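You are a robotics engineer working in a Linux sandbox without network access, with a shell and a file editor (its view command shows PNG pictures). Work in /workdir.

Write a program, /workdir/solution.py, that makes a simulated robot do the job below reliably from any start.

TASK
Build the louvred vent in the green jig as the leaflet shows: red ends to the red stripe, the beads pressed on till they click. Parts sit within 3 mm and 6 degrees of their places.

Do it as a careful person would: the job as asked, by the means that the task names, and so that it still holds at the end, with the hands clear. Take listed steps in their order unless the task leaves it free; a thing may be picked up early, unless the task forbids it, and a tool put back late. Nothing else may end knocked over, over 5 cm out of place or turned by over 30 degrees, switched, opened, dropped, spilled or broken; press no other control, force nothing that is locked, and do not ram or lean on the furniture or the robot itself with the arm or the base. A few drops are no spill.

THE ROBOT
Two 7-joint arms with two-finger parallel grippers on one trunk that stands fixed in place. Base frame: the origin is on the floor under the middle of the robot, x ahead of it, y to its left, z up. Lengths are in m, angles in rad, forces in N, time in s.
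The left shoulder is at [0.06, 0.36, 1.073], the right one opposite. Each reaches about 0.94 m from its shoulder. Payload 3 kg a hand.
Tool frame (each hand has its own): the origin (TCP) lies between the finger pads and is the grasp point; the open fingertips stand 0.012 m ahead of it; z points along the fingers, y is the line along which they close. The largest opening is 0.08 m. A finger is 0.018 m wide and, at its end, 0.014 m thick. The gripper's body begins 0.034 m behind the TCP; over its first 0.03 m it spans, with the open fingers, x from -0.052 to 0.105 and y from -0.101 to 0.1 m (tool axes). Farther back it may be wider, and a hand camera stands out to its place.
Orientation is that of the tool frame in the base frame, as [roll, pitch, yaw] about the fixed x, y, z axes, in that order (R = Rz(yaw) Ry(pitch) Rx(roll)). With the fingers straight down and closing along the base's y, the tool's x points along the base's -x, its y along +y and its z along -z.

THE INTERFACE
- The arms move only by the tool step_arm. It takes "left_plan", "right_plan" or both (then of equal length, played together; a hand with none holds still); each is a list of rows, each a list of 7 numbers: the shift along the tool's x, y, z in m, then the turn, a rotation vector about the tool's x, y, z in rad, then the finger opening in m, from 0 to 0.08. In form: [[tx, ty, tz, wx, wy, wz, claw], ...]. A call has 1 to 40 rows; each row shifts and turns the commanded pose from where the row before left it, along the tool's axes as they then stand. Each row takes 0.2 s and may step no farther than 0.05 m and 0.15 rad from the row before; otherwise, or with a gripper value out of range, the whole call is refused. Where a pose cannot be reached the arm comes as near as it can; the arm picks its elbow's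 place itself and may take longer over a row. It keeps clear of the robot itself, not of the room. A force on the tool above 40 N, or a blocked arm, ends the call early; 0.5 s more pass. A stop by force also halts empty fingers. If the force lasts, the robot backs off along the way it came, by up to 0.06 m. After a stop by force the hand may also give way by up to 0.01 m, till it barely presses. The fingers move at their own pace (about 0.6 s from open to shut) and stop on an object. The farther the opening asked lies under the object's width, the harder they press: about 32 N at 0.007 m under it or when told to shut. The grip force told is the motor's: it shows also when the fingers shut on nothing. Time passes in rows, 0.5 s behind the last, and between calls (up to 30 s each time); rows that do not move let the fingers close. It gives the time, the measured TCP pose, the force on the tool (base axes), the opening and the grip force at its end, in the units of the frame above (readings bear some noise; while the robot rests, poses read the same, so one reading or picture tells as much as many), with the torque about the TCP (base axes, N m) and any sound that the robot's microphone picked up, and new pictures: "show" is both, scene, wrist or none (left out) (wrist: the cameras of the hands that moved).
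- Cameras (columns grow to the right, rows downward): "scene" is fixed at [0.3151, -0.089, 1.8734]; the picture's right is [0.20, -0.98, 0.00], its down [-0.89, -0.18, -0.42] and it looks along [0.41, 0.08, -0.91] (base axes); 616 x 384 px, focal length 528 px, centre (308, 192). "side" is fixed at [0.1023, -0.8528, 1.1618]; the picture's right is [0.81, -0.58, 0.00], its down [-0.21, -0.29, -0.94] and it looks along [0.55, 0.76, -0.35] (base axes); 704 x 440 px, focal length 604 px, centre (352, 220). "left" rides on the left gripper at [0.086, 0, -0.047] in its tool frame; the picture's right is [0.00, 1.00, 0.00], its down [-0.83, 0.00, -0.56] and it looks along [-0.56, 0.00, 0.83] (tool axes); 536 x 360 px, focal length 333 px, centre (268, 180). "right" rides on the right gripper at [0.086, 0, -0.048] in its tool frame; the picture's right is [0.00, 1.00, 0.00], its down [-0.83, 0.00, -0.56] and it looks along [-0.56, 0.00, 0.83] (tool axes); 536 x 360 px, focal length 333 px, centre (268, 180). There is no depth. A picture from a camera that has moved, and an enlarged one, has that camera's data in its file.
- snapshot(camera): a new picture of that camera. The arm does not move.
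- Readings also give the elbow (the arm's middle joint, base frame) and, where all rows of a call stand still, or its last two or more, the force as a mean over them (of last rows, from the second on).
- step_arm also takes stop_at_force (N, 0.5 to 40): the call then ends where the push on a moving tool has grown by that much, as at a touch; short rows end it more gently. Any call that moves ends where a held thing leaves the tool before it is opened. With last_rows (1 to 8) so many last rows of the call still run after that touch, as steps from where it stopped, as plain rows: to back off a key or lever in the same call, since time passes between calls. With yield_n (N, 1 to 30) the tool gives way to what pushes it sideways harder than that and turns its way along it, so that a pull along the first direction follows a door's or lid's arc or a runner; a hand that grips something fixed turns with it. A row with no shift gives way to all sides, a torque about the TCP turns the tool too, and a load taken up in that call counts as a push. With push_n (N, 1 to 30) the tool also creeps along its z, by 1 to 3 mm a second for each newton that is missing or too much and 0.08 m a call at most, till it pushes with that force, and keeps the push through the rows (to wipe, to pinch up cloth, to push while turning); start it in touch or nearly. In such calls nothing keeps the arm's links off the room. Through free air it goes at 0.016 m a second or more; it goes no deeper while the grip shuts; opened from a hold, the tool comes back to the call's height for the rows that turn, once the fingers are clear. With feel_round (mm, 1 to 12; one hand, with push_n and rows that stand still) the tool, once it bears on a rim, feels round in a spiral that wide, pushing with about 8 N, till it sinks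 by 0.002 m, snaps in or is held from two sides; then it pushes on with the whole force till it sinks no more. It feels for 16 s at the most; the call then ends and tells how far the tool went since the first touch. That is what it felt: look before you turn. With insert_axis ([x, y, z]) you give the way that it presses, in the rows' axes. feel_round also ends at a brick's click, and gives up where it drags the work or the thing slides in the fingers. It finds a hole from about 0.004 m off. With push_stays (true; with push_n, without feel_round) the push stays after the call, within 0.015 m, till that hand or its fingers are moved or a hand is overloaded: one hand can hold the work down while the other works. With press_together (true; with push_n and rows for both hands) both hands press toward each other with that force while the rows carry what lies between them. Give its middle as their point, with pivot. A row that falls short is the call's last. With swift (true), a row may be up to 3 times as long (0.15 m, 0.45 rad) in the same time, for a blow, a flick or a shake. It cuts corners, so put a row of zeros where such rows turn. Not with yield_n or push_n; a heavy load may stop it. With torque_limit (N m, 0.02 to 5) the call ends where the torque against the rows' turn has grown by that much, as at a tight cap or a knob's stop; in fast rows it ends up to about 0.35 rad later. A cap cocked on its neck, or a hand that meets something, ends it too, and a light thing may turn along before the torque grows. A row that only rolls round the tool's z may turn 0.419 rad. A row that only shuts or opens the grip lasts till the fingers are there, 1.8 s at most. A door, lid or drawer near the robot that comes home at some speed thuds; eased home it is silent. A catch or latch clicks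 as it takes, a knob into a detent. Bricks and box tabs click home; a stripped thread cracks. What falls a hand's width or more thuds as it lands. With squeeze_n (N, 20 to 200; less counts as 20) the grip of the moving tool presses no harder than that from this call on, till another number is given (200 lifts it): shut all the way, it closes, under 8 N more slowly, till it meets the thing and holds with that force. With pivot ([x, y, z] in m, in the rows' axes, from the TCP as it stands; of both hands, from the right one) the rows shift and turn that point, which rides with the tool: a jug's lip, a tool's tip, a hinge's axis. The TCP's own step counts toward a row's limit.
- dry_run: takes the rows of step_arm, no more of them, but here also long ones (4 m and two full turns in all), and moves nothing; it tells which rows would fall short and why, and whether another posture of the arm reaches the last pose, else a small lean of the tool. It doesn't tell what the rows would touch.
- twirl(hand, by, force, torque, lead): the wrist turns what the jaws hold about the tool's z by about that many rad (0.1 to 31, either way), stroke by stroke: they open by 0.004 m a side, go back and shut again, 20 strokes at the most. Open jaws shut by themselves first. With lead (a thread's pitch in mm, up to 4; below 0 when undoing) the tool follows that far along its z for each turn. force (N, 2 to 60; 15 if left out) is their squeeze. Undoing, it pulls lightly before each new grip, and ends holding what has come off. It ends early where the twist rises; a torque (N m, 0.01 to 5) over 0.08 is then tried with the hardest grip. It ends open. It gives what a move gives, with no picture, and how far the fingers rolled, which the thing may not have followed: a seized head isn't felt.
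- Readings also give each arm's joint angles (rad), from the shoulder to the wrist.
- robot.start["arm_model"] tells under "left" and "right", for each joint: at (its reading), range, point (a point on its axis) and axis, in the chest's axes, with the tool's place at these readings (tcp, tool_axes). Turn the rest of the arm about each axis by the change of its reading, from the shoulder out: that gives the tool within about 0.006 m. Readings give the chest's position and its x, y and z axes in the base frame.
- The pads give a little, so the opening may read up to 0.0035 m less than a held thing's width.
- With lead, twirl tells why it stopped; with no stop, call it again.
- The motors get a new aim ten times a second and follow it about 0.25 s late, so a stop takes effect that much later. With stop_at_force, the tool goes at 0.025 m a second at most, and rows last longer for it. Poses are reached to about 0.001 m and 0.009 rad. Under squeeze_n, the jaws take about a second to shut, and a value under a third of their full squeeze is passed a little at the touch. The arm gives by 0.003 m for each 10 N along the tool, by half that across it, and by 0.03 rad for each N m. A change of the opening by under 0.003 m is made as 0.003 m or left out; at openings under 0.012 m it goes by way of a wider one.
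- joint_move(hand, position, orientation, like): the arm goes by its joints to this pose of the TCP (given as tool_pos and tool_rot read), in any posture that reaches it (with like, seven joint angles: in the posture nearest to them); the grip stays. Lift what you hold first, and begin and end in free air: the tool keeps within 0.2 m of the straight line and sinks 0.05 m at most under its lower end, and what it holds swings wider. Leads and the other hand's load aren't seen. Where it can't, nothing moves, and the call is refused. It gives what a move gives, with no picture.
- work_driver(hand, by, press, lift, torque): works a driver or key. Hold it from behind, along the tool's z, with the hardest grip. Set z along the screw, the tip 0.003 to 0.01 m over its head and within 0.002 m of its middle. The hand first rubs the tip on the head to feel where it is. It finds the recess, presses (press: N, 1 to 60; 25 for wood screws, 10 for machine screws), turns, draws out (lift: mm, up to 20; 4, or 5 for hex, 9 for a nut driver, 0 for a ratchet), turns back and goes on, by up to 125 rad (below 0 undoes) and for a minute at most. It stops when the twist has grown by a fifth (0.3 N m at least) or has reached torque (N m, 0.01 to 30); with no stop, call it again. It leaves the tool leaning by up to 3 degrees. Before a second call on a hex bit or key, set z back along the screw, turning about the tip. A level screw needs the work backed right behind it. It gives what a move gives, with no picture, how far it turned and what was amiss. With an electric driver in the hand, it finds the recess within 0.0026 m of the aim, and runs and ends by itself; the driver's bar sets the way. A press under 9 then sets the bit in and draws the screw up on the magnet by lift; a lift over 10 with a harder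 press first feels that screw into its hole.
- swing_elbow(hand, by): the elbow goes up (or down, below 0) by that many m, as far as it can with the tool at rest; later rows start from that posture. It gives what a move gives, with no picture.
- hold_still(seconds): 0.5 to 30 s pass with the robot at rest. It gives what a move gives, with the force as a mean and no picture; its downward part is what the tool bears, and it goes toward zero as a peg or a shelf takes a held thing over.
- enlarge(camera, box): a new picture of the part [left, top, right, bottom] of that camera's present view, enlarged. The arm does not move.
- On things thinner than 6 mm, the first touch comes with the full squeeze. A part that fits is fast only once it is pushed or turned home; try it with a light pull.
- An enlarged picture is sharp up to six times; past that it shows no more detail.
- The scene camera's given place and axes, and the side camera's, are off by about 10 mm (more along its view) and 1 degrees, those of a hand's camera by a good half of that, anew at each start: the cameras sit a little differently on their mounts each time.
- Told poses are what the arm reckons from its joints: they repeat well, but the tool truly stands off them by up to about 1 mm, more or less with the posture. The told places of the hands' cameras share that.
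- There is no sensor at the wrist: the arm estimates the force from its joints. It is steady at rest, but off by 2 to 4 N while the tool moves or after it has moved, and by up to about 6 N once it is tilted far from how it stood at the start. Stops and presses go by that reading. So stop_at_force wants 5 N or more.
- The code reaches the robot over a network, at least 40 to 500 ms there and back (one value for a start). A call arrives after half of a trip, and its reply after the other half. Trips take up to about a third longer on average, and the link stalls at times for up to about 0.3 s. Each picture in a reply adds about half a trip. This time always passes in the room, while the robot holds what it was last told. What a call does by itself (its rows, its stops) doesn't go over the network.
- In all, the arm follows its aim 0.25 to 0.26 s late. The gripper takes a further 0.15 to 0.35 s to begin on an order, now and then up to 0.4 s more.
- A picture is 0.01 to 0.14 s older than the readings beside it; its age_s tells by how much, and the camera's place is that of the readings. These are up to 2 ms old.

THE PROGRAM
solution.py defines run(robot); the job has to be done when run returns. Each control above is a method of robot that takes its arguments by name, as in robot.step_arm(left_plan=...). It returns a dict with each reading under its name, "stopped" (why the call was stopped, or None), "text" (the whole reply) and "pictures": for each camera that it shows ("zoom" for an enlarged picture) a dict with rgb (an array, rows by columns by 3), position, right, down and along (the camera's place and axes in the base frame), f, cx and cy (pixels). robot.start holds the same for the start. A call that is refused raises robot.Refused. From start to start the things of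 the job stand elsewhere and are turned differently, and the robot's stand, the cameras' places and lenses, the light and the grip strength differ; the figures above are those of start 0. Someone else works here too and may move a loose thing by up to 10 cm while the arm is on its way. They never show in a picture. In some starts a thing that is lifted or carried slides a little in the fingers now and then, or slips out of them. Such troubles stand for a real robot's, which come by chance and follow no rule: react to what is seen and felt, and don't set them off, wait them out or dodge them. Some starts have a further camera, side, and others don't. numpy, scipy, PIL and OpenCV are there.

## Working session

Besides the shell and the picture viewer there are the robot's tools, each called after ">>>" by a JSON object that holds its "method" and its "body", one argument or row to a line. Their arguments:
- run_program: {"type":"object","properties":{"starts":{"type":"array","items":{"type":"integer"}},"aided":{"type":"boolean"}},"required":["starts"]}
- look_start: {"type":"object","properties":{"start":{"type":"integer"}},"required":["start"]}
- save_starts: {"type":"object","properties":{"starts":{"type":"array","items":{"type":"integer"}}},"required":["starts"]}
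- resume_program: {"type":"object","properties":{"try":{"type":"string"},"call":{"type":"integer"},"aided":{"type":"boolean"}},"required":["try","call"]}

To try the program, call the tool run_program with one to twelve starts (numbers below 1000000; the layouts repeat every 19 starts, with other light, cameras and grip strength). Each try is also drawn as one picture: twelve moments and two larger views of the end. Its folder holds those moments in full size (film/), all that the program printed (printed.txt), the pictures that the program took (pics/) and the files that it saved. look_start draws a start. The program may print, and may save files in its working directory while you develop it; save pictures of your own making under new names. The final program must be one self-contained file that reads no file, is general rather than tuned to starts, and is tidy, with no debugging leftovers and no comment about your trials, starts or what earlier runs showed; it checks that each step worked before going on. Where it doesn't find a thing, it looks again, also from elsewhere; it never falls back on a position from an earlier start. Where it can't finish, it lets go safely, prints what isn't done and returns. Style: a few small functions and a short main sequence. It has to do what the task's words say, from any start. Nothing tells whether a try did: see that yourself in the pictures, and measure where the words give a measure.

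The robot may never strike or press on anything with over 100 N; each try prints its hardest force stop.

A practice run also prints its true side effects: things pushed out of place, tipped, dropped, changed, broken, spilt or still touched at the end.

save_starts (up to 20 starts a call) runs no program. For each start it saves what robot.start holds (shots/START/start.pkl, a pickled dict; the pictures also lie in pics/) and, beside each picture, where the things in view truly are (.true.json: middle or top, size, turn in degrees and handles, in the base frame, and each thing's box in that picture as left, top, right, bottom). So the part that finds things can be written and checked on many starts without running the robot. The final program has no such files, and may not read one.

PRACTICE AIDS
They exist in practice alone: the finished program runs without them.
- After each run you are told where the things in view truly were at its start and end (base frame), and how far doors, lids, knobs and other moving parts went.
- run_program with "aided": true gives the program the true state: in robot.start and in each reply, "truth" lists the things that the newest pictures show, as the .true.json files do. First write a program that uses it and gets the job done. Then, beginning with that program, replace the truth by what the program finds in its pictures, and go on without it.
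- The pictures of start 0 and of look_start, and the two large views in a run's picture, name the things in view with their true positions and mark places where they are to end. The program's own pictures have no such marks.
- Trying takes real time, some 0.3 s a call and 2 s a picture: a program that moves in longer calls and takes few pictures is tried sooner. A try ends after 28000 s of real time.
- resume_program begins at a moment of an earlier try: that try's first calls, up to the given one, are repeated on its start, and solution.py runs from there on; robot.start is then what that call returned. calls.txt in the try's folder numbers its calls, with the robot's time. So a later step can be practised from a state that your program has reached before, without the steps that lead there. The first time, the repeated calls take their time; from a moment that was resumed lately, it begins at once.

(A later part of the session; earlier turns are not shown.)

```bash
cd /workdir && wc -l src/* dev/*.py && cat build.sh && cat src/a_geometry.py src/b_vision.py
```

```text
  218 src/a_geometry.py
  278 src/b_vision.py
  223 src/c_motion.py
  177 src/d_finding.py
  155 src/e_planning.py
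  314 src/f_building.py
   43 dev/base0.py
   36 dev/env.py
   35 dev/ld.py
   18 dev/m_main.py
    6 dev/m_survey.py
   17 dev/m_x.py
   38 dev/shapefit.py
   75 dev/tail.py
    8 dev/truth.py
 1641 total
#!/bin/bash
# usage: build.sh main.py
cd /workdir; cat src/*.py dev/tail.py $1 > solution.py; python3 -m py_compile solution.py
"""Builds the louvred vent in the green jig: stiles, end rails, slats, beads.

Lengths are in metres, angles in degrees unless they are part of a six-vector, poses are 4 x 4 matrices.
A part's frame has x along its length, y through its sides and z up; the jig's x points away from the stripe.
"""
import collections
import contextlib
import copy
import functools
import itertools

import cv2
import numpy as np
from numpy.linalg import inv, norm
from scipy.spatial.transform import Rotation


class Trouble(Exception):
    """A step did not work."""


# ---------------------------------------------------------------- poses

def nudge(vector):
    """The pose (or poses) of a six-vector: a shift and a rotation vector."""
    vector = np.asarray(vector, float)
    pose = np.tile(np.eye(4), vector.shape[:-1] + (1, 1))
    pose[..., :3, :3] = Rotation.from_rotvec(vector[..., 3:]).as_matrix()
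    pose[..., :3, 3] = vector[..., :3]
    return pose


def between(a, b):
    """The six-vector that leads from pose a to pose b, in a's axes."""
    step = inv(a) @ b
    return np.r_[step[:3, 3], Rotation.from_matrix(step[:3, :3]).as_rotvec()]


def shift(x=0.0, y=0.0, z=0.0):
    return nudge([x, y, z, 0, 0, 0])


def turn(axis, degrees):
    return nudge(np.eye(6)[3 + "xyz".index(axis)] * np.radians(degrees))


def frame(x, y, z, origin):
    pose = shift(*origin)
    pose[:3, :3] = Rotation.from_matrix(np.column_stack([x, y, z])).as_matrix()
    return pose


def apply(pose, points):
    """Points (n x 3) carried by one pose or by each of many."""
    return points @ np.swapaxes(pose[..., :3, :3], -1, -2) + pose[..., None, :3, 3]


def unit(vector):
    return vector / norm(vector)


def heading(pose):
    return np.degrees(np.arctan2(pose[1, 0], pose[0, 0]))


def wrap(degrees):
    return (degrees + 180) % 360 - 180


DOWN = turn("y", 180)
FLIPS = [np.eye(4), turn("z", 180), turn("x", 180), turn("y", 180)]     # the turns that map a box onto itself
UP = np.array([0.0, 0.0, 1.0])


# ---------------------------------------------------------------- the parts

SLANT = 40.0                                    # of the grooves, from the vertical
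GROOVES = 0.036 * (np.arange(6) - 2.5)         # where a slat's middle lies along the stile
LEVEL, FOOT = 0.026, 0.009                      # from the jig's middle up to a stile's, and down to the table
DADO, DOWEL, STILE_Y = 0.1341, 0.1, 0.0885
RACK = 0.006                                    # how high the slats stand in their rack


def outline(*points):
    return list(zip(points, points[1:] + points[:1]))


def rectangle(x0, x1, y0, y1, z):
    return outline((x0, y0, z), (x1, y0, z), (x1, y1, z), (x0, y1, z))


def ring(x, y, z, radius):
    return outline(*[(x + radius * np.cos(a), y + radius * np.sin(a), z) for a in np.arange(8) * np.pi / 4])


def box_edges(x, y, z):
    posts = [((a, b, -z), (a, b, z)) for a in (-x, x) for b in (-y, y)]
    return rectangle(-x, x, -y, y, z) + rectangle(-x, x, -y, y, -z) + posts


def cut_up(lines, longest=0.012):
    """Lines as short pieces (n x 2 x 3)."""
    pieces = []
    for a, b in np.array(lines, float).reshape(-1, 2, 3):
        points = np.linspace(a, b, int(norm(b - a) / longest) + 2)
        pieces += zip(points, points[1:])
    return np.array(pieces).reshape(-1, 2, 3)


class Shape:
    """A box with marks on it, and `knobs`: further boxes (pose, half size) that stand out of it.

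    It slides into its place from the height `entry`; `snug` tells whether that place has square walls at its ends
    and at its sides. `landmark` is how far from its middle something shows where along it a hand is.
    """

    def __init__(self, name, size, colour, entry=0.0, snug=(0, 0), landmark=0.0, marks=(), knobs=()):
        self.name, self.colour, self.half = name, colour, np.array(size) / 2
        self.entry, self.snug, self.landmark, self.flips = entry, snug, landmark, FLIPS[:1 if knobs else 2]
        self.edges, self.pieces = cut_up(box_edges(*self.half), 0.02), cut_up(box_edges(*self.half) + list(marks))
        marked = np.arange(len(self.pieces)) >= len(cut_up(box_edges(*self.half)))
        self.kinds = {"edges": ~marked, "marks": marked, "across": np.ptp(self.pieces, axis=1).argmax(axis=1) == 1}
        self.boxes = [(shift(), self.half), *knobs]


def stile_shape(name, inward):
    """A stile whose grooves face the given side; its red end is at -x."""
    face, floor, top, slope = 0.011 * inward, 0.0029 * inward, 0.025, np.tan(np.radians(SLANT))
    marks = [((-0.143, -0.011, top), (-0.143, 0.011, top))]
    mouths = [(x + 0.021 * slope, 0.0058) for x in GROOVES] + [(-DADO, 0.0085), (DADO, 0.0085)]
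    for x, half in mouths:
        marks += [((x - half, floor, top), (x + half, floor, top))]
        marks += [((x + s, face, top), (x + s, floor, top)) for s in (-half, half)]
    for x, side in itertools.product(GROOVES, (-0.0046, 0.0046)):
        marks += [((x + side - 0.02 * slope, face, -0.016), (x + side + 0.015 * slope, face, 0.019))]
    for x, side in itertools.product((-DADO, DADO), (-0.0085, 0.0085)):
        marks += [((x + side, face, -top), (x + side, face, top))]
    dowels = [(shift(x, -0.004 * inward, 0.0295), (0.003, 0.003, 0.0045)) for x in (-DOWEL, DOWEL)]
    return Shape(name, (0.3, 0.022, 0.05), "wood", 0.008, (1, 1), 0.0, marks, dowels)


def jig_shape():
    marks = rectangle(-0.1514, 0.1514, -0.1, 0.1, 0.008) + rectangle(-0.1215, 0.1215, -0.0761, 0.0761, 0.008)
    marks += rectangle(-0.1652, -0.1539, -0.0997, 0.0997, 0.009)
    for x, y in itertools.product((-0.1, 0.1), (-0.05, 0.05)):
        marks += ring(x, y, 0.0095, 0.0042)
    return Shape("jig", (0.3364, 0.2338, 0.016), "green and red", marks=marks)


JIG = jig_shape()
NEAR_STILE, FAR_STILE = stile_shape("near stile", 1), stile_shape("far stile", -1)
RAIL = Shape("end rail", (0.169, 0.016, 0.05), "wood", 0.05, (1, 1), 0.0845)
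SLAT = Shape("slat", (0.167, 0.0064, 0.047), "white", 0.055, (1, 0), 0.0835)
BEAD = Shape("bead", (0.3, 0.032, 0.013), "wood", 0.009, (0, 0), DOWEL + 0.004,
             ring(-DOWEL, 0, 0.0065, 0.0035) + ring(DOWEL, 0, 0.0065, 0.0035))
FINGERTIPS = Shape("fingertips", (0, 0, 0), "white", marks=[
    line for y in (-0.0522, 0.0522) for line in (
        *(((0.009, y + s, z), (0.009, y + s, z + 0.004)) for s in (-0.0025, 0.0025) for z in (-0.004, 0, 0.004)),
        *(((0.009, y + s, 0.0106), (0.009, y + s + 0.002, 0.0106)) for s in (-0.002, 0)))])


# The leaflet's steps: each part's shape and its place in the jig.
STEPS = [(FAR_STILE, shift(0, STILE_Y, LEVEL)), (NEAR_STILE, shift(0, -STILE_Y, LEVEL)),
         *((RAIL, shift(x, 0, LEVEL) @ turn("z", 90)) for x in (-DADO, DADO)),
         *((SLAT, shift(x, 0, LEVEL + 0.004) @ turn("y", SLANT) @ turn("z", 90) @ shift(z=-0.0015))
           for x in GROOVES),
         *((BEAD, shift(0, side * (STILE_Y + 0.004), LEVEL + 0.0315)) for side in (1, -1))]


class Thing:
    """A part, or the jig, at its present pose."""

    def __init__(self, shape, pose):
        self.shape, self.pose, self.built_in = shape, pose, False

    def boxes(self):
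        return [(self.pose @ place, half) for place, half in self.shape.boxes]


def boxes_of(things):
    return [box for thing in things for box in thing.boxes()]


def corners(boxes):
    signs = np.array(list(itertools.product((-1, 1), repeat=3)))
    return np.vstack([apply(pose, signs * half) for pose, half in boxes])


def gaps(poses, ours, theirs):
    """For each pose, the least gap between our boxes, carried by it, and theirs; below zero where they overlap."""
    (places, halves), (other_places, other_halves) = (map(np.array, zip(*boxes)) for boxes in (ours, theirs))
    relative = (inv(other_places) @ (poses[:, None] @ places)[:, :, None])[..., :3, :]

    def apart(along, axes, half, other_half):
        return (along[..., 3:] - along[..., :3] @ half[..., None] - axes @ other_half[..., None])[..., 0].max(axis=-1)

    result = apart(np.abs(relative), np.eye(3), halves[:, None], other_halves)
    close = _, one, other = np.nonzero(result < 0.02)
    own = np.swapaxes(relative[close][..., :3], 1, 2)
    axes = np.concatenate([own, *(np.cross(own, axis) for axis in np.eye(3))], axis=1) + 1e-9
    axes /= norm(axes, axis=2, keepdims=True)
    slanted = apart(np.abs(axes @ relative[close]), np.abs(axes), halves[one], other_halves[other])
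    result[close] = np.maximum(result[close], slanted)
    return result.min(axis=(1, 2), initial=1)


def gap(ours, theirs):
    return gaps(np.eye(4)[None], ours, theirs)[0]


def hidden(eye, points, boxes):
    """Which points lie behind one of the boxes."""
    poses, halves = map(np.array, zip(*boxes))
    local, halves = apply(inv(poses), np.vstack([eye, points])), halves[:, None] - 0.0003
    way = local[:, 1:] - local[:, :1] + 1e-12
    a, b = (-halves - local[:, :1]) / way, (halves - local[:, :1]) / way
    enter, leave = np.minimum(a, b).max(axis=2), np.maximum(a, b).min(axis=2)
    return ((enter < leave) & (enter < 1) & (enter > 0)).any(axis=0)

# ---------------------------------------------------------------- pictures

CONTRAST = np.array([[0.33, 0.33, 0.33], [1.5, -1.5, 0], [0, 0.7, -0.7]], np.float32)   # light and two hues
FIXED = 1e-7
STEADY = np.array([0.0007] * 3 + [0.002] * 3)       # how far a hand's camera may be from its told pose,
UNSURE = np.array([0.002] * 3 + [0.003] * 3)        # and how far in a posture that was not calibrated


def ramp(value, low, high):
    return np.clip((value - low) / (high - low), 0, 1)


class Camera:
    """What is learnt about a camera: its offset on the mount, and the table's hue in its pictures."""

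    def __init__(self):
        self.mount, self.table_hue = np.zeros(6), None


class View:
    """A picture and where it was taken. `blockers` are the robot's boxes at that time."""

    def __init__(self, picture, camera, blockers):
        self.camera, self.blockers, self.offset = camera, blockers, np.zeros(6)
        self.told = frame(*(picture[key] for key in ("right", "down", "along", "position")))
        self.f, self.centre = picture["f"], np.array([picture["cx"], picture["cy"]]) - 0.5
        rgb = picture["rgb"].astype(np.float32)
        self.size = np.array(rgb.shape[1::-1])
        self.tones = cv2.GaussianBlur(rgb, (0, 0), 0.5) @ CONTRAST.T
        self.hue = -np.diff(np.log(cv2.GaussianBlur(rgb, (0, 0), 0.8) + 4), axis=2)
        self.maps = {}

    @property
    def pose(self):
        return self.told @ nudge(self.camera.mount + self.offset)

    def project(self, points):
        local = (points - self.pose[:3, 3]) @ self.pose[:3, :3]
        return self.centre + self.f * local[..., :2] / np.maximum(local[..., 2:], 1e-3)

    def depth(self, points):
        return np.maximum((points - self.pose[:3, 3]) @ self.pose[:3, 2], 1e-3)

    def rays(self, pixels):
        return np.c_[(pixels - self.centre) / self.f, np.ones(len(pixels))] @ self.pose[:3, :3].T

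    def inside(self, pixels, border=0):
        return ((pixels >= border) & (pixels <= self.size - 1 - border)).all(axis=-1)

    def sample(self, image, pixels):
        column, row = np.clip(np.rint(pixels), 0, self.size - 1).astype(int).T
        return np.swapaxes(image[row, column], 0, 1) if pixels.ndim == 3 else image[row, column]

    def colour(self, name):
        """For each pixel, how well it matches a colour."""
        a, b = np.moveaxis(self.hue - self.camera.table_hue, 2, 0)
        red = ramp(a - b, 0.3, 0.55)
        return {"wood": ramp(a, 0.14, 0.28), "red": red, "green and red": ramp(-a, 0.15, 0.27) + red,
                "white": ramp(-a - b, 0.08, 0.22) * ramp(a, -0.32, -0.22)}[name]

    def evidence(self, name):
        """For each pixel: whether it is in plain view, its match with a colour, and the edge tensor there."""
        if name not in self.maps:
            light = cv2.GaussianBlur(self.tones[..., :1], (0, 0), 3)[..., None] + 25
            du, dv = (cv2.Sobel(self.tones, -1, *way) / (8 * light) for way in ((1, 0), (0, 1)))
            tensor = np.dstack([(p * q).sum(axis=2) for p, q in ((du, du), (du, dv), (dv, dv))])
            plain = np.ones(self.size[::-1], np.uint8)
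            for pose, half in self.blockers:
                points = apply(inv(self.pose) @ pose, cut_up(box_edges(*half)).reshape(-1, 3))
                points = points[points[:, 2] > 0.02]
                if len(points):
                    pixels = self.centre + self.f * points[:, :2] / points[:, 2:]
                    cv2.fillConvexPoly(plain, cv2.convexHull(pixels.astype(np.int32)), 0)
            plain[[0, -1]] = plain[:, [0, -1]] = 0
            self.maps[name] = np.dstack([plain, self.colour(name), cv2.GaussianBlur(tensor, (0, 0), 1.2)])
        return self.maps[name]


# ---------------------------------------------------------------- fitting shapes to pictures

def likeness(shape, poses, views):
    """For each pose, from 0 to 1: the shape's colour fills it and ends at its edges, which are sharp."""
    ends, inner = shape.edges.reshape(-1, 3), shape.edges.mean(axis=1) * (1 - 0.0015 / shape.half)
    weight = np.where(np.ptp(shape.edges[..., 0], axis=1) > 0, 0.06 / shape.half[0], 1)
    total, count = np.zeros(len(poses)), np.zeros(len(poses))
    for view in views:
        evidence = view.evidence(shape.colour)
        pixels = view.project(apply(poses, ends))
        middle, along = (pixels[:, 1::2] + pixels[:, ::2]) / 2, pixels[:, 1::2] - pixels[:, ::2]
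        normal = along[..., ::-1] * (1, -1) / (norm(along, axis=2, keepdims=True) + 1e-6)
        (u, v), (plain, _, uu, uv, vv) = np.moveaxis(normal, 2, 0), np.moveaxis(view.sample(evidence, middle), 2, 0)
        sharp = np.tanh(np.sqrt(np.abs(uu * u * u + 2 * uv * u * v + vv * v * v)) / 0.06)
        within, one, two = (view.sample(evidence[..., 1], at)
                            for at in (view.project(apply(poses, inner)), middle + 4 * normal, middle - 4 * normal))
        total += plain * (within * (0.4 + 0.3 * sharp) + 0.3 * np.abs(one - two)) @ weight
        count += plain @ weight
    return total / (count + 0.1 * weight.sum())


def slack(thing, normal, metres, degrees, firm=(0.0005, 0.15)):
    """How far a thing may be from its pose when it can slide and turn in the plane with this normal."""
    bound = np.abs(normal @ thing.pose[:3, :3]) > 0.7
    return np.r_[np.where(bound, firm[0], metres), np.radians(np.where(bound, degrees, firm[1]))]


def search(thing, views, spread):
    """Moves a thing to the pose nearby that looks most like it."""
    random = np.random.default_rng(0)
    for scale, count in ((1, 1500), (0.5, 500), (0.3, 300), (0.2, 300), (0.1, 300), (0.05, 300)):
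        steps = np.vstack([np.zeros(6), random.normal(size=(count, 6)) * spread * scale])
        poses = thing.pose @ nudge(steps)
        thing.pose = poses[likeness(thing.shape, poses, views).argmax()]


def seen_edges(view, thing, boxes, reach):
    """The thing's pieces in plain view: index, normal in the picture, offset of the edge found there, its weight.

    Offsets count in grains, which are pixels, or 0.4 mm on things that are very near.
    """
    points = apply(thing.pose, thing.shape.pieces.reshape(-1, 3)).reshape(-1, 2, 3)
    points = np.stack([0.85 * points[:, 0] + 0.15 * points[:, 1], 0.15 * points[:, 0] + 0.85 * points[:, 1]], axis=1)
    pixels, grain = view.project(points), np.maximum(0.0004 * view.f / view.depth(points.mean(axis=1)), 1)
    length = norm(pixels[:, 1] - pixels[:, 0], axis=1)
    index = np.flatnonzero(view.inside(pixels, 4).all(axis=1) & (length > 1.2))
    index = index[~hidden(view.pose[:3, 3], points[index].reshape(-1, 3), boxes).reshape(-1, 2).any(axis=1)]
    if not len(index):
        return index, np.zeros((0, 2)), np.zeros(0), np.zeros(0)
    pixels, length, grain = pixels[index], length[index], grain[index, None]
    along = (pixels[:, 1] - pixels[:, 0]) / length[:, None]
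    normal = along[:, ::-1] * (1, -1)
    offsets = np.arange(-reach - 1, reach + 1.1, 0.5)
    grid = np.linspace(pixels[:, 0], pixels[:, 1], 7, axis=1)[:, :, None]
    grid = (grid + offsets[:, None] * (normal * grain)[:, None, None]).reshape(len(index), -1, 2).astype(np.float32)
    profile = cv2.remap(view.tones, grid, None, cv2.INTER_CUBIC, borderMode=cv2.BORDER_REPLICATE)
    profile = profile.reshape(len(index), 7, -1, 3).mean(axis=1)
    slope = norm(profile[:, 2:] - profile[:, :-2], axis=2) / (profile[..., 0].mean(axis=1, keepdims=True) + 25)
    before, here, after, offsets = slope[:, :-2], slope[:, 1:-1], slope[:, 2:], offsets[2:-2]
    peaks = here * (here >= before) * (here > after)
    best = (np.arange(len(index)), (np.sqrt(peaks) * np.exp(-(offsets / reach) ** 2)).argmax(axis=1))
    bend = np.minimum(before[best] - 2 * here[best] + after[best], -1e-6)
    found = offsets[best[1]] + np.clip(0.25 * (before[best] - after[best]) / bend, -0.25, 0.25)
    apart = pixels.mean(axis=1)[:, None] - pixels.mean(axis=1)
    beside = (np.abs((apart * normal).sum(axis=2)) < 3 * grain) & (np.abs((apart * along).sum(axis=2)) < 0.7 * length)
    crowded = (beside & (np.abs(normal @ normal.T) > 0.9)).sum(axis=0) > 1
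    return index, normal / grain, found, ramp(peaks[best], 0.012, 0.05) * np.where(crowded, 0.3, 1)


def edge_equations(view, thing, boxes, reach):
    """The offsets of a thing's edges, their weights, and how they change with the thing's and the camera's pose."""
    index, normal, found, weight = seen_edges(view, thing, boxes, reach)
    middles, relative = thing.shape.pieces[index].mean(axis=1), inv(view.pose) @ thing.pose
    local = apply(relative, middles)
    depth = local[:, 2:]
    by_point = view.f / depth * np.c_[normal, -(normal * local[:, :2]).sum(axis=1, keepdims=True) / depth]
    own = by_point @ relative[:3, :3]
    noise = np.hypot(0.25 * reach, 0.0002 * norm(by_point[:, :2], axis=1))
    weight = weight / (noise ** 2 * (1 + (found / noise) ** 2))
    return found, weight, np.c_[own, np.cross(middles, own)], -np.c_[by_point, np.cross(local, by_point)]


def fit(views, free, known=(), others=(), wobble=STEADY, mount=None, reaches=(6, 5, 4, 3, 2, 2, 2)):
    """Lays edges onto the pictures by moving the `free` things (thing: slack), the views and the cameras' mounts.

    The edges of `known` things count but stay where they are; `others` only hide what is behind them.
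    """
    cameras = [] if mount is None else [views[0].camera]
    columns = {item: slice(6 * i, 6 * i + 6) for i, item in enumerate([*free, *views, *cameras])}
    spreads = [*free.values()] + [wobble] * len(views) + [mount] * len(cameras)
    stiffness = 1 / np.concatenate([np.ones(6) * spread for spread in spreads]) ** 2
    state = np.concatenate([np.zeros(6 * len(free)), *(view.offset for view in views), np.zeros(6 * len(cameras))])
    for reach in reaches:
        matrix, pull = np.diag(stiffness), -stiffness * state
        boxes = boxes_of({*free, *known, *others})
        for view, thing in itertools.product(views, [*free, *(thing for thing in known if thing not in free)]):
            found, weight, by_thing, by_camera = edge_equations(view, thing, boxes + view.blockers, reach)
            rows = np.zeros((len(found), len(state)))
            for item in [view, *cameras]:
                rows[:, columns[item]] = by_camera
            if thing in free:
                rows[:, columns[thing]] = by_thing
            matrix += rows.T @ (rows * weight[:, None])
            pull += rows.T @ (found * weight)
        change = np.linalg.solve(matrix, pull)
        state += change
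        for thing in free:
            thing.pose = thing.pose @ nudge(change[columns[thing]])
        for view in views:
            view.offset = view.offset + change[columns[view]]
        for camera in cameras:
            camera.mount = camera.mount + change[columns[camera]]


def matches(thing, view, others=(), faint=0.2, within=1.1):
    """For each of a thing's pieces, from 0 to 1, whether the picture shows it; nan where it is hidden."""
    index, _, found, weight = seen_edges(view, thing, boxes_of({thing, *others}) + view.blockers, 3)
    result = np.full(len(thing.shape.pieces), np.nan)
    middles = thing.shape.pieces[index].mean(axis=1)
    inset = np.maximum(2.5 * view.depth(apply(thing.pose, middles)) / view.f, 0.0013)[:, None]
    inner = view.project(apply(thing.pose, middles * np.maximum(1 - inset / thing.shape.half, 0)))
    coloured = thing.shape.kinds["marks"][index] | (view.sample(view.evidence(thing.shape.colour)[..., 1], inner) > 0.3)
    result[index] = (np.abs(found) < within) * ramp(weight, 0.15, faint) * coloured
    return result


def support(thing, views, others=(), kind="edges", faint=0.2, doubt=2):
    """The share of a thing's visible pieces of one kind that the pictures bear out; `faint` edges count in full."""
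    met = np.array([matches(thing, view, others, faint)[thing.shape.kinds[kind]] for view in views])
    return np.nansum(met) / (np.isfinite(met).sum() + doubt)


def sweep(thing, views, reach, others):
    """Slides a thing along its length to where the edges across it fit best."""
    ways = np.linspace(-reach, reach, 2 * int(reach / 0.0006) + 1)
    scores = [support(Thing(thing.shape, thing.pose @ shift(way)), views, others, "across", 1) for way in ways]
    thing.pose = thing.pose @ shift(ways[(scores * (1 - 0.3 * (ways / reach) ** 2) + 0.03 * (ways == 0)).argmax()])


def refine(thing, views, spread, others):
    """Fits a thing that is near its pose. Returns the support of its edges, and that of the lines across it."""
    fit(views, {thing: spread}, others=others, wobble=FIXED)
    if len(views) == 1:
        sweep(thing, views, min(4 * spread[0], 0.015), others)
        fit(views, {thing: spread}, others=others, wobble=FIXED, reaches=(3, 2, 2))
    across = np.array([matches(thing, view, others, 0.5)[thing.shape.kinds["across"]] for view in views])
    return support(thing, views, others), 1 - np.nansum(1 - across) / max(np.isfinite(across).sum(), 1)


def locate(thing, views, spread, others=(), wider=1):
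    """Fits a thing where it is expected and, if that fits badly, where a `wider` search leads. Returns the support."""
    expected, results = thing.pose, []
    for searched, limits in ((False, spread), (True, spread * wider)):
        thing.pose = expected
        if searched:
            search(thing, views, limits)
        score, across = refine(thing, views, limits, others)
        results.append((score + across / 2 - 0.08 * searched, score, thing.pose))
        if score > 0.72 and across > 0.7 and likeness(thing.shape, thing.pose[None], views)[0] > 0.55 * (len(views) > 1):
            break
    _, score, thing.pose = max(results, key=lambda result: result[0])
    return score


def settle_view(view, known, others, wobble):
    """Finds where a picture was really taken, by the known things in it."""
    results = []
    for reaches in ((4, 3, 2, 2), (12, 10, 8, 6, 4, 3, 2, 2)):
        view.offset = np.zeros(6)
        fit([view], {}, known, others, wobble, reaches=reaches)
        results.append((sum(support(thing, [view], [*known, *others], kind, doubt=10)
                            for thing in known for kind in ("edges", "marks")), view.offset))
    before, view.offset = view.told @ nudge(view.camera.mount), max(results, key=lambda result: result[0])[1]
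    view.told, view.offset = view.pose @ inv(before) @ view.told, np.zeros(6)


def spot_jig(view):
    """The jig's rough pose: a green rectangle of its proportions with red at one end. None if there is none."""
    a, b = np.moveaxis(view.hue, 2, 0)
    red = a - b > 0.55
    mask = cv2.morphologyEx(((b - a > 0.24) | red).astype(np.uint8), cv2.MORPH_CLOSE, np.ones((3, 3)))
    mask = cv2.morphologyEx(mask, cv2.MORPH_OPEN, np.ones((5, 5)))

    def level(pixels):
        rays = view.rays(pixels)
        return (rays[:, :2] / np.maximum(-rays[:, 2:], 0.05)).astype(np.float32)

    for contour in sorted(cv2.findContours(mask, cv2.RETR_EXTERNAL, cv2.CHAIN_APPROX_NONE)[0], key=len, reverse=True):
        stripe = np.argwhere(red & (cv2.drawContours(0 * mask, [contour], 0, 1, -1) > 0))[:, ::-1]
        border = level(contour[:, 0])
        middle, sides, angle = cv2.minAreaRect(border)
        if len(stripe) < 12 or min(sides) == 0 or cv2.contourArea(border) < 0.8 * np.prod(sides):
            continue
        if abs(min(sides) / max(sides) - JIG.half[1] / JIG.half[0]) < 0.08:
            depth = np.sqrt(4 * JIG.half[0] * JIG.half[1] / np.prod(sides))
            pose = shift(*view.pose[:3, 3] + depth * np.r_[middle, -1]) @ turn("z", angle + 90 * (sides[0] < sides[1]))
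            return pose @ turn("z", 180 * ((np.median(level(stripe), axis=0) - middle) @ pose[:2, 0] > 0))
    return None
```

```bash
cd /workdir && cat src/c_motion.py src/d_finding.py
```

```text
# ---------------------------------------------------------------- the hands

WIDE = 0.08
TOUCH = 7                   # newtons
FULL_STRETCH = 0.714        # from the shoulder to the wrist, with the elbow still a little bent
LENS = shift(0.086, 0, -0.047) @ turn("y", -34.2)       # z is the hand camera's line of sight
BODY = [((-0.021, 0.021), (-0.094, 0.094), (-0.11, -0.034)), ((-0.023, 0.023), (-0.101, 0.101), (-0.11, -0.044)),
        ((-0.052, -0.02), (-0.018, 0.018), (-0.086, -0.047)), ((0.07, 0.108), (-0.015, 0.015), (-0.086, -0.046)),
        ((-0.055, 0.055), (-0.055, 0.055), (-0.3, -0.11))]
FINGER = [(0.009, 0.0145, (-0.006, 0.012)), (0.0105, 0.02, (-0.014, -0.006)), (0.0105, 0.026, (-0.034, -0.014))]


@functools.lru_cache
def hand_shape(opening):
    fingers = [((-wide, wide), (side * opening / 2, side * (opening / 2 + thick)), span)
               for wide, thick, span in FINGER for side in (-1, 1)]
    return [(shift(*limits.mean(axis=1)), np.ptp(limits, axis=1) / 2) for limits in np.array(fingers + BODY)]


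def hand_boxes(pose, opening):
    """The boxes of the fingers, then those of the body."""
    return [(pose @ place, half) for place, half in hand_shape(round(float(opening), 4))]


def viewing(target, distance, yaw, lean):
    """The tool pose whose camera looks at a point; with lean 34 it looks straight down."""
    return shift(*target) @ turn("z", yaw) @ turn("y", lean) @ DOWN @ turn("y", -34.2) @ shift(z=-distance) @ inv(LENS)


class Hand:
    def __init__(self, cell, name):
        self.cell, self.name, self.side = cell, name, 1 if name == "left" else -1
        start = cell.robot.start
        self.shoulder = np.add(start["chest position"], start["arm_model"][name]["point"][0])
        self.camera, self.aim, self.opening = Camera(), self.pose, WIDE
        self.load, self.grip, self.error = None, None, shift()

    def reading(self, key):
        return np.array(self.cell.reply[f"{self.name}_{key}"])

    @property
    def pose(self):
        pose = shift(*self.reading("tool_pos"))
        pose[:3, :3] = Rotation.from_euler("xyz", self.reading("tool_rot")).as_matrix()
        return pose

    def boxes(self):
        return hand_boxes(self.pose, self.reading("finger_gap"))

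    def holds(self, part, grip):
        return -0.004 < self.reading("finger_gap") - width(part.shape, grip) < 0.003

    def wrist(self, pose):
        """The stretch of the arm at tool poses, and how far the last joint is from the middle of its range."""
        x, y, z = apply(inv(pose), self.shoulder[None])[..., 0, :].T
        return np.hypot(np.hypot(x, y) - 0.088, z + 0.207), wrap(np.degrees(np.arctan2(y, x)) + 45 * self.side)

    def strain(self, pose):
        """The price of tool poses for this arm; endless where it does not reach them."""
        stretch, twist = self.wrist(pose)
        price = (np.maximum(stretch - 0.67, 0) / 0.045) ** 2 + (twist / 160) ** 6
        return np.where((stretch <= FULL_STRETCH) & (np.abs(twist) < 150) & (pose[..., 2, 2] < -0.5), price, np.inf)

    def drawn_in(self, pose, stretch=FULL_STRETCH + 0.003):
        """The pose, moved towards the shoulder till the arm reaches it."""
        while self.wrist(pose)[0] > stretch:
            pose = shift(*0.003 * unit(self.shoulder[:2] - pose[:2, 3])) @ pose
        return pose

    def path(self, start, end, pace):
        """Poses along a straight line, turning the way that the wrist allows."""
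        def split(pose):
            axis = np.cross((0, 0, -1), pose[:3, 2])
            tilt = np.r_[0, 0, 0, axis / (norm(axis) + 1e-12) * np.arccos(np.clip(-pose[2, 2], -1, 1))]
            yaw = heading(nudge(-tilt) @ pose @ DOWN)
            away = pose[:2, 3] - self.shoulder[:2]
            expected = np.degrees(np.arctan2(away[1], away[0])) + self.wrist(pose)[1] - 45 * self.side
            return np.r_[pose[:3, 3], tilt[3:], np.radians(expected + wrap(yaw - expected))]

        a, b = split(start), split(end)
        count = int(max(norm((b - a)[:3]) / pace, norm((b - a)[3:]) / min(0.12, 8 * pace))) + 1
        return [self.drawn_in(shift(*v[:3]) @ nudge([0, 0, 0, *v[3:6]]) @ turn("z", np.degrees(v[6])) @ DOWN)
                for v in np.linspace(a, b, count + 1)[1:]]

    def play(self, *targets, opening=None, pace=0.04, rest=0, **options):
        """Goes through the targets. Tells whether something stopped the hand."""
        self.opening = self.opening if opening is None else opening
        poses = [self.aim]
        for target in targets:
            poses += self.path(poses[-1], target, pace)
        rows = [[*between(a, b).tolist(), float(self.opening)] for a, b in zip(poses, poses[1:] + poses[-1:] * rest)]
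        for first in range(0, len(rows), 40):
            reply = self.cell.call("step_arm", **{f"{self.name}_plan": rows[first:first + 40]}, **options)
            if reply["stopped"] or "out of reach" in reply["text"]:
                self.aim = self.pose
                if "lies on the row's line" in reply["text"]:
                    line = [a @ nudge(share * between(a, b))
                            for a, b in zip(poses, poses[1:]) for share in np.linspace(0, 1, 21)]
                    self.aim = min(line, key=lambda pose: norm((pose - self.aim)[:3, 3]), default=self.aim)
                return True
        self.aim = poses[-1]
        return False

    def reach(self, *targets, **options):
        """Goes through free air to the last target and comes to rest there. Tells whether the arm got there."""
        for _ in range(3):
            self.play(*targets, rest=2, **options)
            if self.cell.reply["stopped"]:
                raise Trouble(f"the {self.name} hand was {self.cell.reply['stopped']}")
            error = between(self.pose, self.drawn_in(targets[-1]))
            if np.abs(error[:3]).max() < 0.0012 and np.abs(error[3:]).max() < 0.009:
                break
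            self.aim, targets = self.pose, targets[-1:]
            if norm(error[:3]) > 0.03:
                break
        return norm(error[:3]) < 0.003 and norm(error[3:]) < 0.03

    def move(self, *targets, **options):
        if not self.reach(*targets, **options):
            raise Trouble(f"the {self.name} hand falls short")

    def way_to(self, target):
        """The corners of a way to the target that runs above everything on the table."""
        def raised(pose):
            boxes = hand_boxes(pose, self.opening)
            if self.load:
                boxes += [(pose @ inv(self.grip), self.load.shape.half)]
            return shift(z=max(0, top + 0.022 - corners(boxes)[:, 2].min())) @ pose

        resting = [part for part in self.cell.parts if all(part is not hand.load for hand in self.cell.hands)]
        top = max([self.cell.table + 0.068] + [corners(part.boxes())[:, 2].max() for part in resting])
        height = max(raised(pose)[2, 3] for pose in self.path(self.aim, target, 0.1))
        return [shift(z=max(0, height - pose[2, 3])) @ pose for pose in (self.aim, target)] + [target]

    def unwind(self):
        """Rises high and lets the arm take its natural posture there, with the elbow over the line to the hand."""
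        pose = self.drawn_in(shift(z=max(0, self.cell.table + 0.3 - self.aim[2, 3])) @ self.aim, 0.7)
        self.reach(pose)
        away, joints = pose[:2, 3] - self.shoulder[:2], self.reading("joint angles")
        like = [np.arctan2(away[1], away[0]), 0.4, 0, joints[3], 0, joints[5], -np.radians(self.wrist(pose)[1]) - 0.785]
        with contextlib.suppress(self.cell.robot.Refused):
            self.cell.call("joint_move", hand=self.name, position=pose[:3, 3].tolist(), like=np.array(like).tolist(),
                           orientation=Rotation.from_matrix(pose[:3, :3]).as_euler("xyz").tolist())
        self.aim = self.pose

    def travel(self, target, **options):
        """Goes over everything to the target. An arm that winds its shoulder up on the way is unwound."""
        for _ in range(2):
            if self.reach(*self.way_to(target), **options) and abs(self.reading("joint angles")[0]) < 2:
                return
            self.unwind()
        self.move(*self.way_to(target), **options)

    def park(self, backing=0.0):
        """Goes out of the way, after `backing` straight out of where it is."""
        pose = shift(0.66, 0.54 * self.side, self.cell.table + 0.26) @ DOWN
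        if norm(between(self.aim, pose)) > 0.02:
            if backing:
                self.feel(self.aim @ shift(z=-backing), force=15)
            self.travel(pose)

    def feel(self, *targets, force=TOUCH, pace=0.004):
        """Goes through the targets till it touches something. Returns how far it ends from the last one."""
        self.play(*targets, pace=pace, stop_at_force=force)
        return norm(between(self.pose, targets[-1])[:3])

    def set_fingers(self, opening):
        self.play(opening=opening, rest=3)

    def look(self, points=None):
        """A picture from this hand, enlarged to the given points."""
        blockers = self.boxes()[:-len(BODY)] + self.cell.other(self).boxes()
        return self.cell.picture(self.name, self.camera, blockers, self.pose @ LENS @ turn("z", 90), points)


class Cell:
    """The robot and what it knows of the table."""

    def __init__(self, robot):
        self.robot, self.reply = robot, robot.start
        self.hands = self.left, self.right = Hand(self, "left"), Hand(self, "right")
        self.jig, self.parts, self.lost, self.cleared = None, [], [], []
        self.overhead, self.clicks = Camera(), 0
        self.table = min(hand.pose[2, 3] for hand in self.hands) - 0.25

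    def other(self, hand):
        return self.right if hand is self.left else self.left

    def things(self, but=None):
        return [thing for thing in [self.jig, *self.parts] if thing is not but]

    def built(self):
        return [part for part in self.parts if part.built_in]

    def loose(self, shape):
        return [part for part in self.parts if part.shape is shape and not part.built_in]

    def call(self, control, **arguments):
        self.reply = getattr(self.robot, control)(**arguments)
        log_call(self, control, arguments) #DEV
        self.clicks += any(word in str(self.reply.get("heard")) for word in ("snap", "click"))
        for hand in self.hands:
            if hand.load and not hand.holds(hand.load, hand.grip):
                name, hand.load, hand.aim = hand.load.shape.name, None, hand.pose
                raise Trouble(f"the {name} slipped out of the {hand.name} hand")
            if hand.load:
                hand.load.pose = hand.pose @ inv(hand.grip)
        return self.reply

    def picture(self, name, camera, blockers, pose=None, points=None):
        whole = self.robot.start["pictures"][name]
        size = np.array(whole["rgb"].shape[1::-1])
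        if points is not None:
            local = apply(inv(pose @ nudge(camera.mount)), points)
            pixels = np.clip(size / 2 + whole["f"] * local[:, :2] / np.maximum(local[:, 2:], 0.01), 0, size)
            half = size * np.clip((np.ptp(pixels, axis=0) / size).max() / 2 + 0.03, 0.15, 0.5)
            middle = np.clip((pixels.min(axis=0) + pixels.max(axis=0)) / 2, half, size - half)
            if half[0] < 0.45 * size[0]:
                box = np.r_[middle - half, middle + half].round().astype(int).tolist()
                return View(self.robot.enlarge(camera=name, box=box)["pictures"]["zoom"], camera, blockers)
        return View(self.robot.snapshot(camera=name)["pictures"][name], camera, blockers)


# ---------------------------------------------------------------- finding things

def learn_hue(view, jig):
    """Takes the table's hue from round the jig."""
    points = cut_up(rectangle(-0.2, 0.2, -0.15, 0.15, -0.008), 0.005)[:, 0]
    pixels = view.project(apply(jig.pose, points))
    view.camera.table_hue = np.median(view.sample(view.hue, pixels[view.inside(pixels)]), axis=0)


def redness(thing, views):
    """How red the end at the thing's -x is."""
    length, _, height = thing.shape.half
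    points, seen = apply(thing.pose, np.linspace((0.004 - length, 0, height), (0.012 - length, 0, height), 9)), [0]
    for view in views:
        pixels = view.project(points)
        seen.append((view.inside(pixels) * view.sample(view.colour("red"), pixels)).mean())
    return max(seen)


def find_jig(cell):
    """Spots the jig from above, or else from the hands."""
    for hand in cell.hands:
        hand.park()
    pose = spot_jig(cell.picture("scene", cell.overhead, []))
    for ahead, hand in itertools.product((0.5, 0.62), cell.hands):
        if pose is None:
            hand.travel(shift(ahead, 0.1 * hand.side, cell.table + 0.38) @ DOWN)
            pose = spot_jig(hand.look())
            hand.park()
    if pose is None:
        raise Trouble("the jig is not in sight")
    cell.jig, cell.table = Thing(JIG, pose @ shift(z=-0.008)), pose[2, 3] - 0.016


def calibrate(cell, hand):
    """Looks at the jig from all round, to learn its pose and how the camera sits on the hand."""
    jig, views = cell.jig, []
    for yaw, lean, distance in ((0, 15, 0.4), (25, 0, 0.33), (-10, -15, 0.3), (-70, 25, 0.33), (-130, 10, 0.33),
                                (-90, -10, 0.3)):
        hand.travel(hand.drawn_in(viewing(jig.pose[:3, 3], distance, yaw * hand.side, lean), 0.7))
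        view = hand.look()
        seen = Thing(JIG, jig.pose)
        if not views:
            spotted = spot_jig(view)
            seen.pose = jig.pose if spotted is None else spotted @ shift(z=-0.008)
            learn_hue(view, seen)
        locate(seen, [view], slack(seen, UP, 0.005, 0.7, (0.004, 0.4)) * (2 if len(views) < 2 else 1))
        if support(seen, [view], kind="marks") < 0.6:
            continue
        if views:
            seen.pose = seen.pose @ turn("z", 180 * (seen.pose[:3, 0] @ jig.pose[:3, 0] < 0))
        else:
            seen = max((Thing(JIG, seen.pose @ flip) for flip in FLIPS[:2]), key=lambda thing: redness(thing, [view]))
            jig.pose = shift(*seen.pose[:3, 3]) @ turn("z", heading(seen.pose))
        view.offset = between(view.pose, jig.pose @ inv(seen.pose) @ view.pose)
        views.append(view)
        fit(views, {jig: slack(jig, UP, 0.03, 3, (0.03, 1e-4))}, mount=[0.006] * 3 + [0.01] * 3, reaches=(3, 2, 2))
    if len(views) < 4:
        raise Trouble(f"the {hand.name} camera does not see the jig well")
    near, tips = hand.look(), Thing(FINGERTIPS, hand.pose)
    near.blockers = []
    for reaches in ((9, 6, 4, 3, 2), (3, 2)):
        fit([near], {tips: [FIXED] * 3 + [0.004] * 3}, wobble=FIXED, mount=[0.004] * 3 + [FIXED] * 3, reaches=reaches)
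        fit(views, {jig: slack(jig, UP, 0.03, 3, (0.03, 1e-4))}, mount=[FIXED] * 3 + [0.01] * 3, reaches=(3, 2, 2))
    cell.table = jig.pose[2, 3] - FOOT
    hand.park()


def survey(cell, again=0):
    """Pictures of the whole table; each time `again` grows they are taken from elsewhere."""
    views = []
    for hand in cell.hands:
        for ahead, aside, yaw, lean in ((0.1, 0.1, -15, 15), (0.13, 0.36, 0, 8), (-0.03, 0.38, 0, 25)):
            target = cell.jig.pose[:3, 3] + (ahead, (aside + 0.05 * again) * hand.side, 0)
            hand.travel(hand.drawn_in(viewing(target, 0.46, (yaw - 30 * again) * hand.side, lean), 0.7))
            views.append(hand.look())
        hand.park()
    return views


def sightings(cell, shape, views, height, least):
    """Level poses at this height where the shape's colour runs all along it and no farther; near a lost part, if any."""
    step = 0.004
    grid = np.moveaxis(np.mgrid[-0.3:0.4:step, -0.75:0.75:step, 0:1], 0, 3)[:, :, 0] + cell.jig.pose[:3, 3]
    grid[..., 2] = cell.table + height
    seen, match = np.zeros((2, *grid.shape[:2]), np.float32)
    for view in views:
        evidence = view.sample(view.evidence(shape.colour), view.project(grid))
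        seen, match = seen + evidence[..., 0], match + evidence[..., 0] * evidence[..., 1]
    match, poses, size = match / np.maximum(seen, 1), [], int(shape.half[0] / step) - 1
    near = np.any([norm(grid[..., :2] - part.pose[:2, 3], axis=2) < 0.2 for part in cell.lost] or True, axis=0)

    def mean_along(yaw, steps):
        line = np.zeros((2 * size + 15, 2 * size + 15), np.float32)
        line[tuple(np.rint(size + 7 + np.outer(turn("z", yaw)[:2, 0], steps)).astype(int))] = 1
        return cv2.filter2D(match, -1, line / line.sum())

    for yaw in np.arange(0, 180, 2.5):
        beyond = np.maximum(*(mean_along(yaw, end * (size + np.arange(4, 8))) for end in (-1, 1)))
        middles = grid[near & (mean_along(yaw, np.arange(-size, size + 1)) > least) & (beyond < 0.75)]
        poses.append(nudge(np.c_[middles, 0 * middles]) @ turn("z", yaw))
    return np.concatenate(poses)


def lying(cell, shape, views, roll):
    """Poses in which the shape could rest on the table, with their scores and how far off they may be."""
    height = shape.half[1 if roll else 2]
    poses = sightings(cell, shape, views, 2 * height - 0.003, 0.85) @ shift(z=0.003 - height) @ turn("x", roll)
    return poses, likeness(shape, poses, views), slack(Thing(shape, turn("x", roll)), UP, 0.005, 1.5, (0.003, 0.15))


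def tumbled(cell, shape, views):
    """The same for a part that leans on something or lies on top of it."""
    random, views = np.random.default_rng(0), [copy.copy(view) for view in views]
    for view in views:
        view.maps = {}
        view.blockers = view.blockers + boxes_of(part for part in cell.parts if part.shape.colour == shape.colour)
    poses = np.concatenate([sightings(cell, shape, views, height, 0.65) for height in np.arange(0.01, 0.09, 0.015)])
    poses = random.permutation(np.repeat(poses, 20000 // (len(poses) + 1) + 1, axis=0))[:20000]
    for axis, reach in ((4, 0.35), (3, np.pi / 2)):
        poses = poses @ nudge(np.outer(random.uniform(-reach, reach, len(poses)), np.eye(6)[axis]))
    return poses, likeness(shape, poses, views), np.array([0.01, 0.006, 0.006, 0.35, 0.08, 0.08])


def identify(stile, views, others):
    """Tells which stile this is, and which way round, by its red end and its grooves."""
    guesses = [Thing(shape, stile.pose @ flip) for shape in (NEAR_STILE, FAR_STILE) for flip in FLIPS]
    return max((guess for guess in guesses if guess.pose[2, 2] > -0.5),
               key=lambda guess: redness(guess, views) + support(guess, views, others, "marks"))


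def detect(cell, shape, views, roll):
    """Adds the missing parts of this shape that the pictures show: at this roll on the table, or, with none, anyhow."""
    poses, scores, spread = tumbled(cell, shape, views) if roll is None else lying(cell, shape, views, roll)
    tried = list(cell.parts)
    for _ in range(missing(cell, shape) + 4):
        while tried:
            thing = tried.pop()
            scores[(np.abs(apply(inv(thing.pose), poses[:, :3, 3])) < thing.shape.half + 0.008).all(axis=1)] = 0
        if not missing(cell, shape) or scores.max(initial=0) < 0.4:
            break
        thing, others = Thing(shape, poses[scores.argmax()]), cell.things()
        scores[scores.argmax()] = 0
        score = locate(thing, views, spread, others) + likeness(shape, thing.pose[None], views)[0]
        tried.append(thing)
        DEBUG and print('   ', shape.name, roll, len(poses), fmt(thing.pose), '%.2f' % score, 'gap %.1f' % (1000 * gap(thing.boxes(), boxes_of(others)))) #DEV
        if score < 1.38 or gap(thing.boxes(), boxes_of(others)) < -0.012:
            continue
        if roll is not None:
            thing.pose[2, 3] = cell.table + shape.half[1 if roll else 2] + RACK * (shape is SLAT and not roll)
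            fit(views, {thing: slack(thing, UP, 0.002, 0.5, (FIXED, 0.1))}, others=others, wobble=FIXED, reaches=(3, 2))
        thing.pose = thing.pose @ turn("x", 180 * (thing.pose[2, 2] < 0))
        cell.parts.append(identify(thing, views, others) if shape.half[1] == NEAR_STILE.half[1] else thing)


def missing(cell, shape):
    """How many parts of this shape's size are not known."""
    return sum((step.half == shape.half).all() for step, _ in STEPS) - sum(
        (part.shape.half == shape.half).all() for part in cell.parts)


def take_stock(cell, again=0):
    """Finds all parts that are not built in. While one is missing it looks from other places."""
    for more in range(3):
        views = survey(cell, again + more)
        known, cell.parts = [part for part in cell.parts if not part.built_in], cell.built()
        cell.parts += [part for part in known if support(part, views, cell.things() + known) > 0.6]
        cell.lost += [part for part in known if part not in cell.parts]
        for roll, shape in itertools.product((0, 90, None) if cell.lost else (0, 90), (NEAR_STILE, BEAD, RAIL, SLAT)):
            if missing(cell, shape):
                detect(cell, shape, views, roll)
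        [dpic('survey', view, cell.things(), cell) for view in views if again + more] #DEV
        dlog('parts', len(cell.parts), [(p.shape.name, fmt(p.pose)) for p in cell.parts if again and not p.built_in and p not in known]) #DEV
        if len(cell.parts) == len(STEPS):
            cell.lost = []
            break
```

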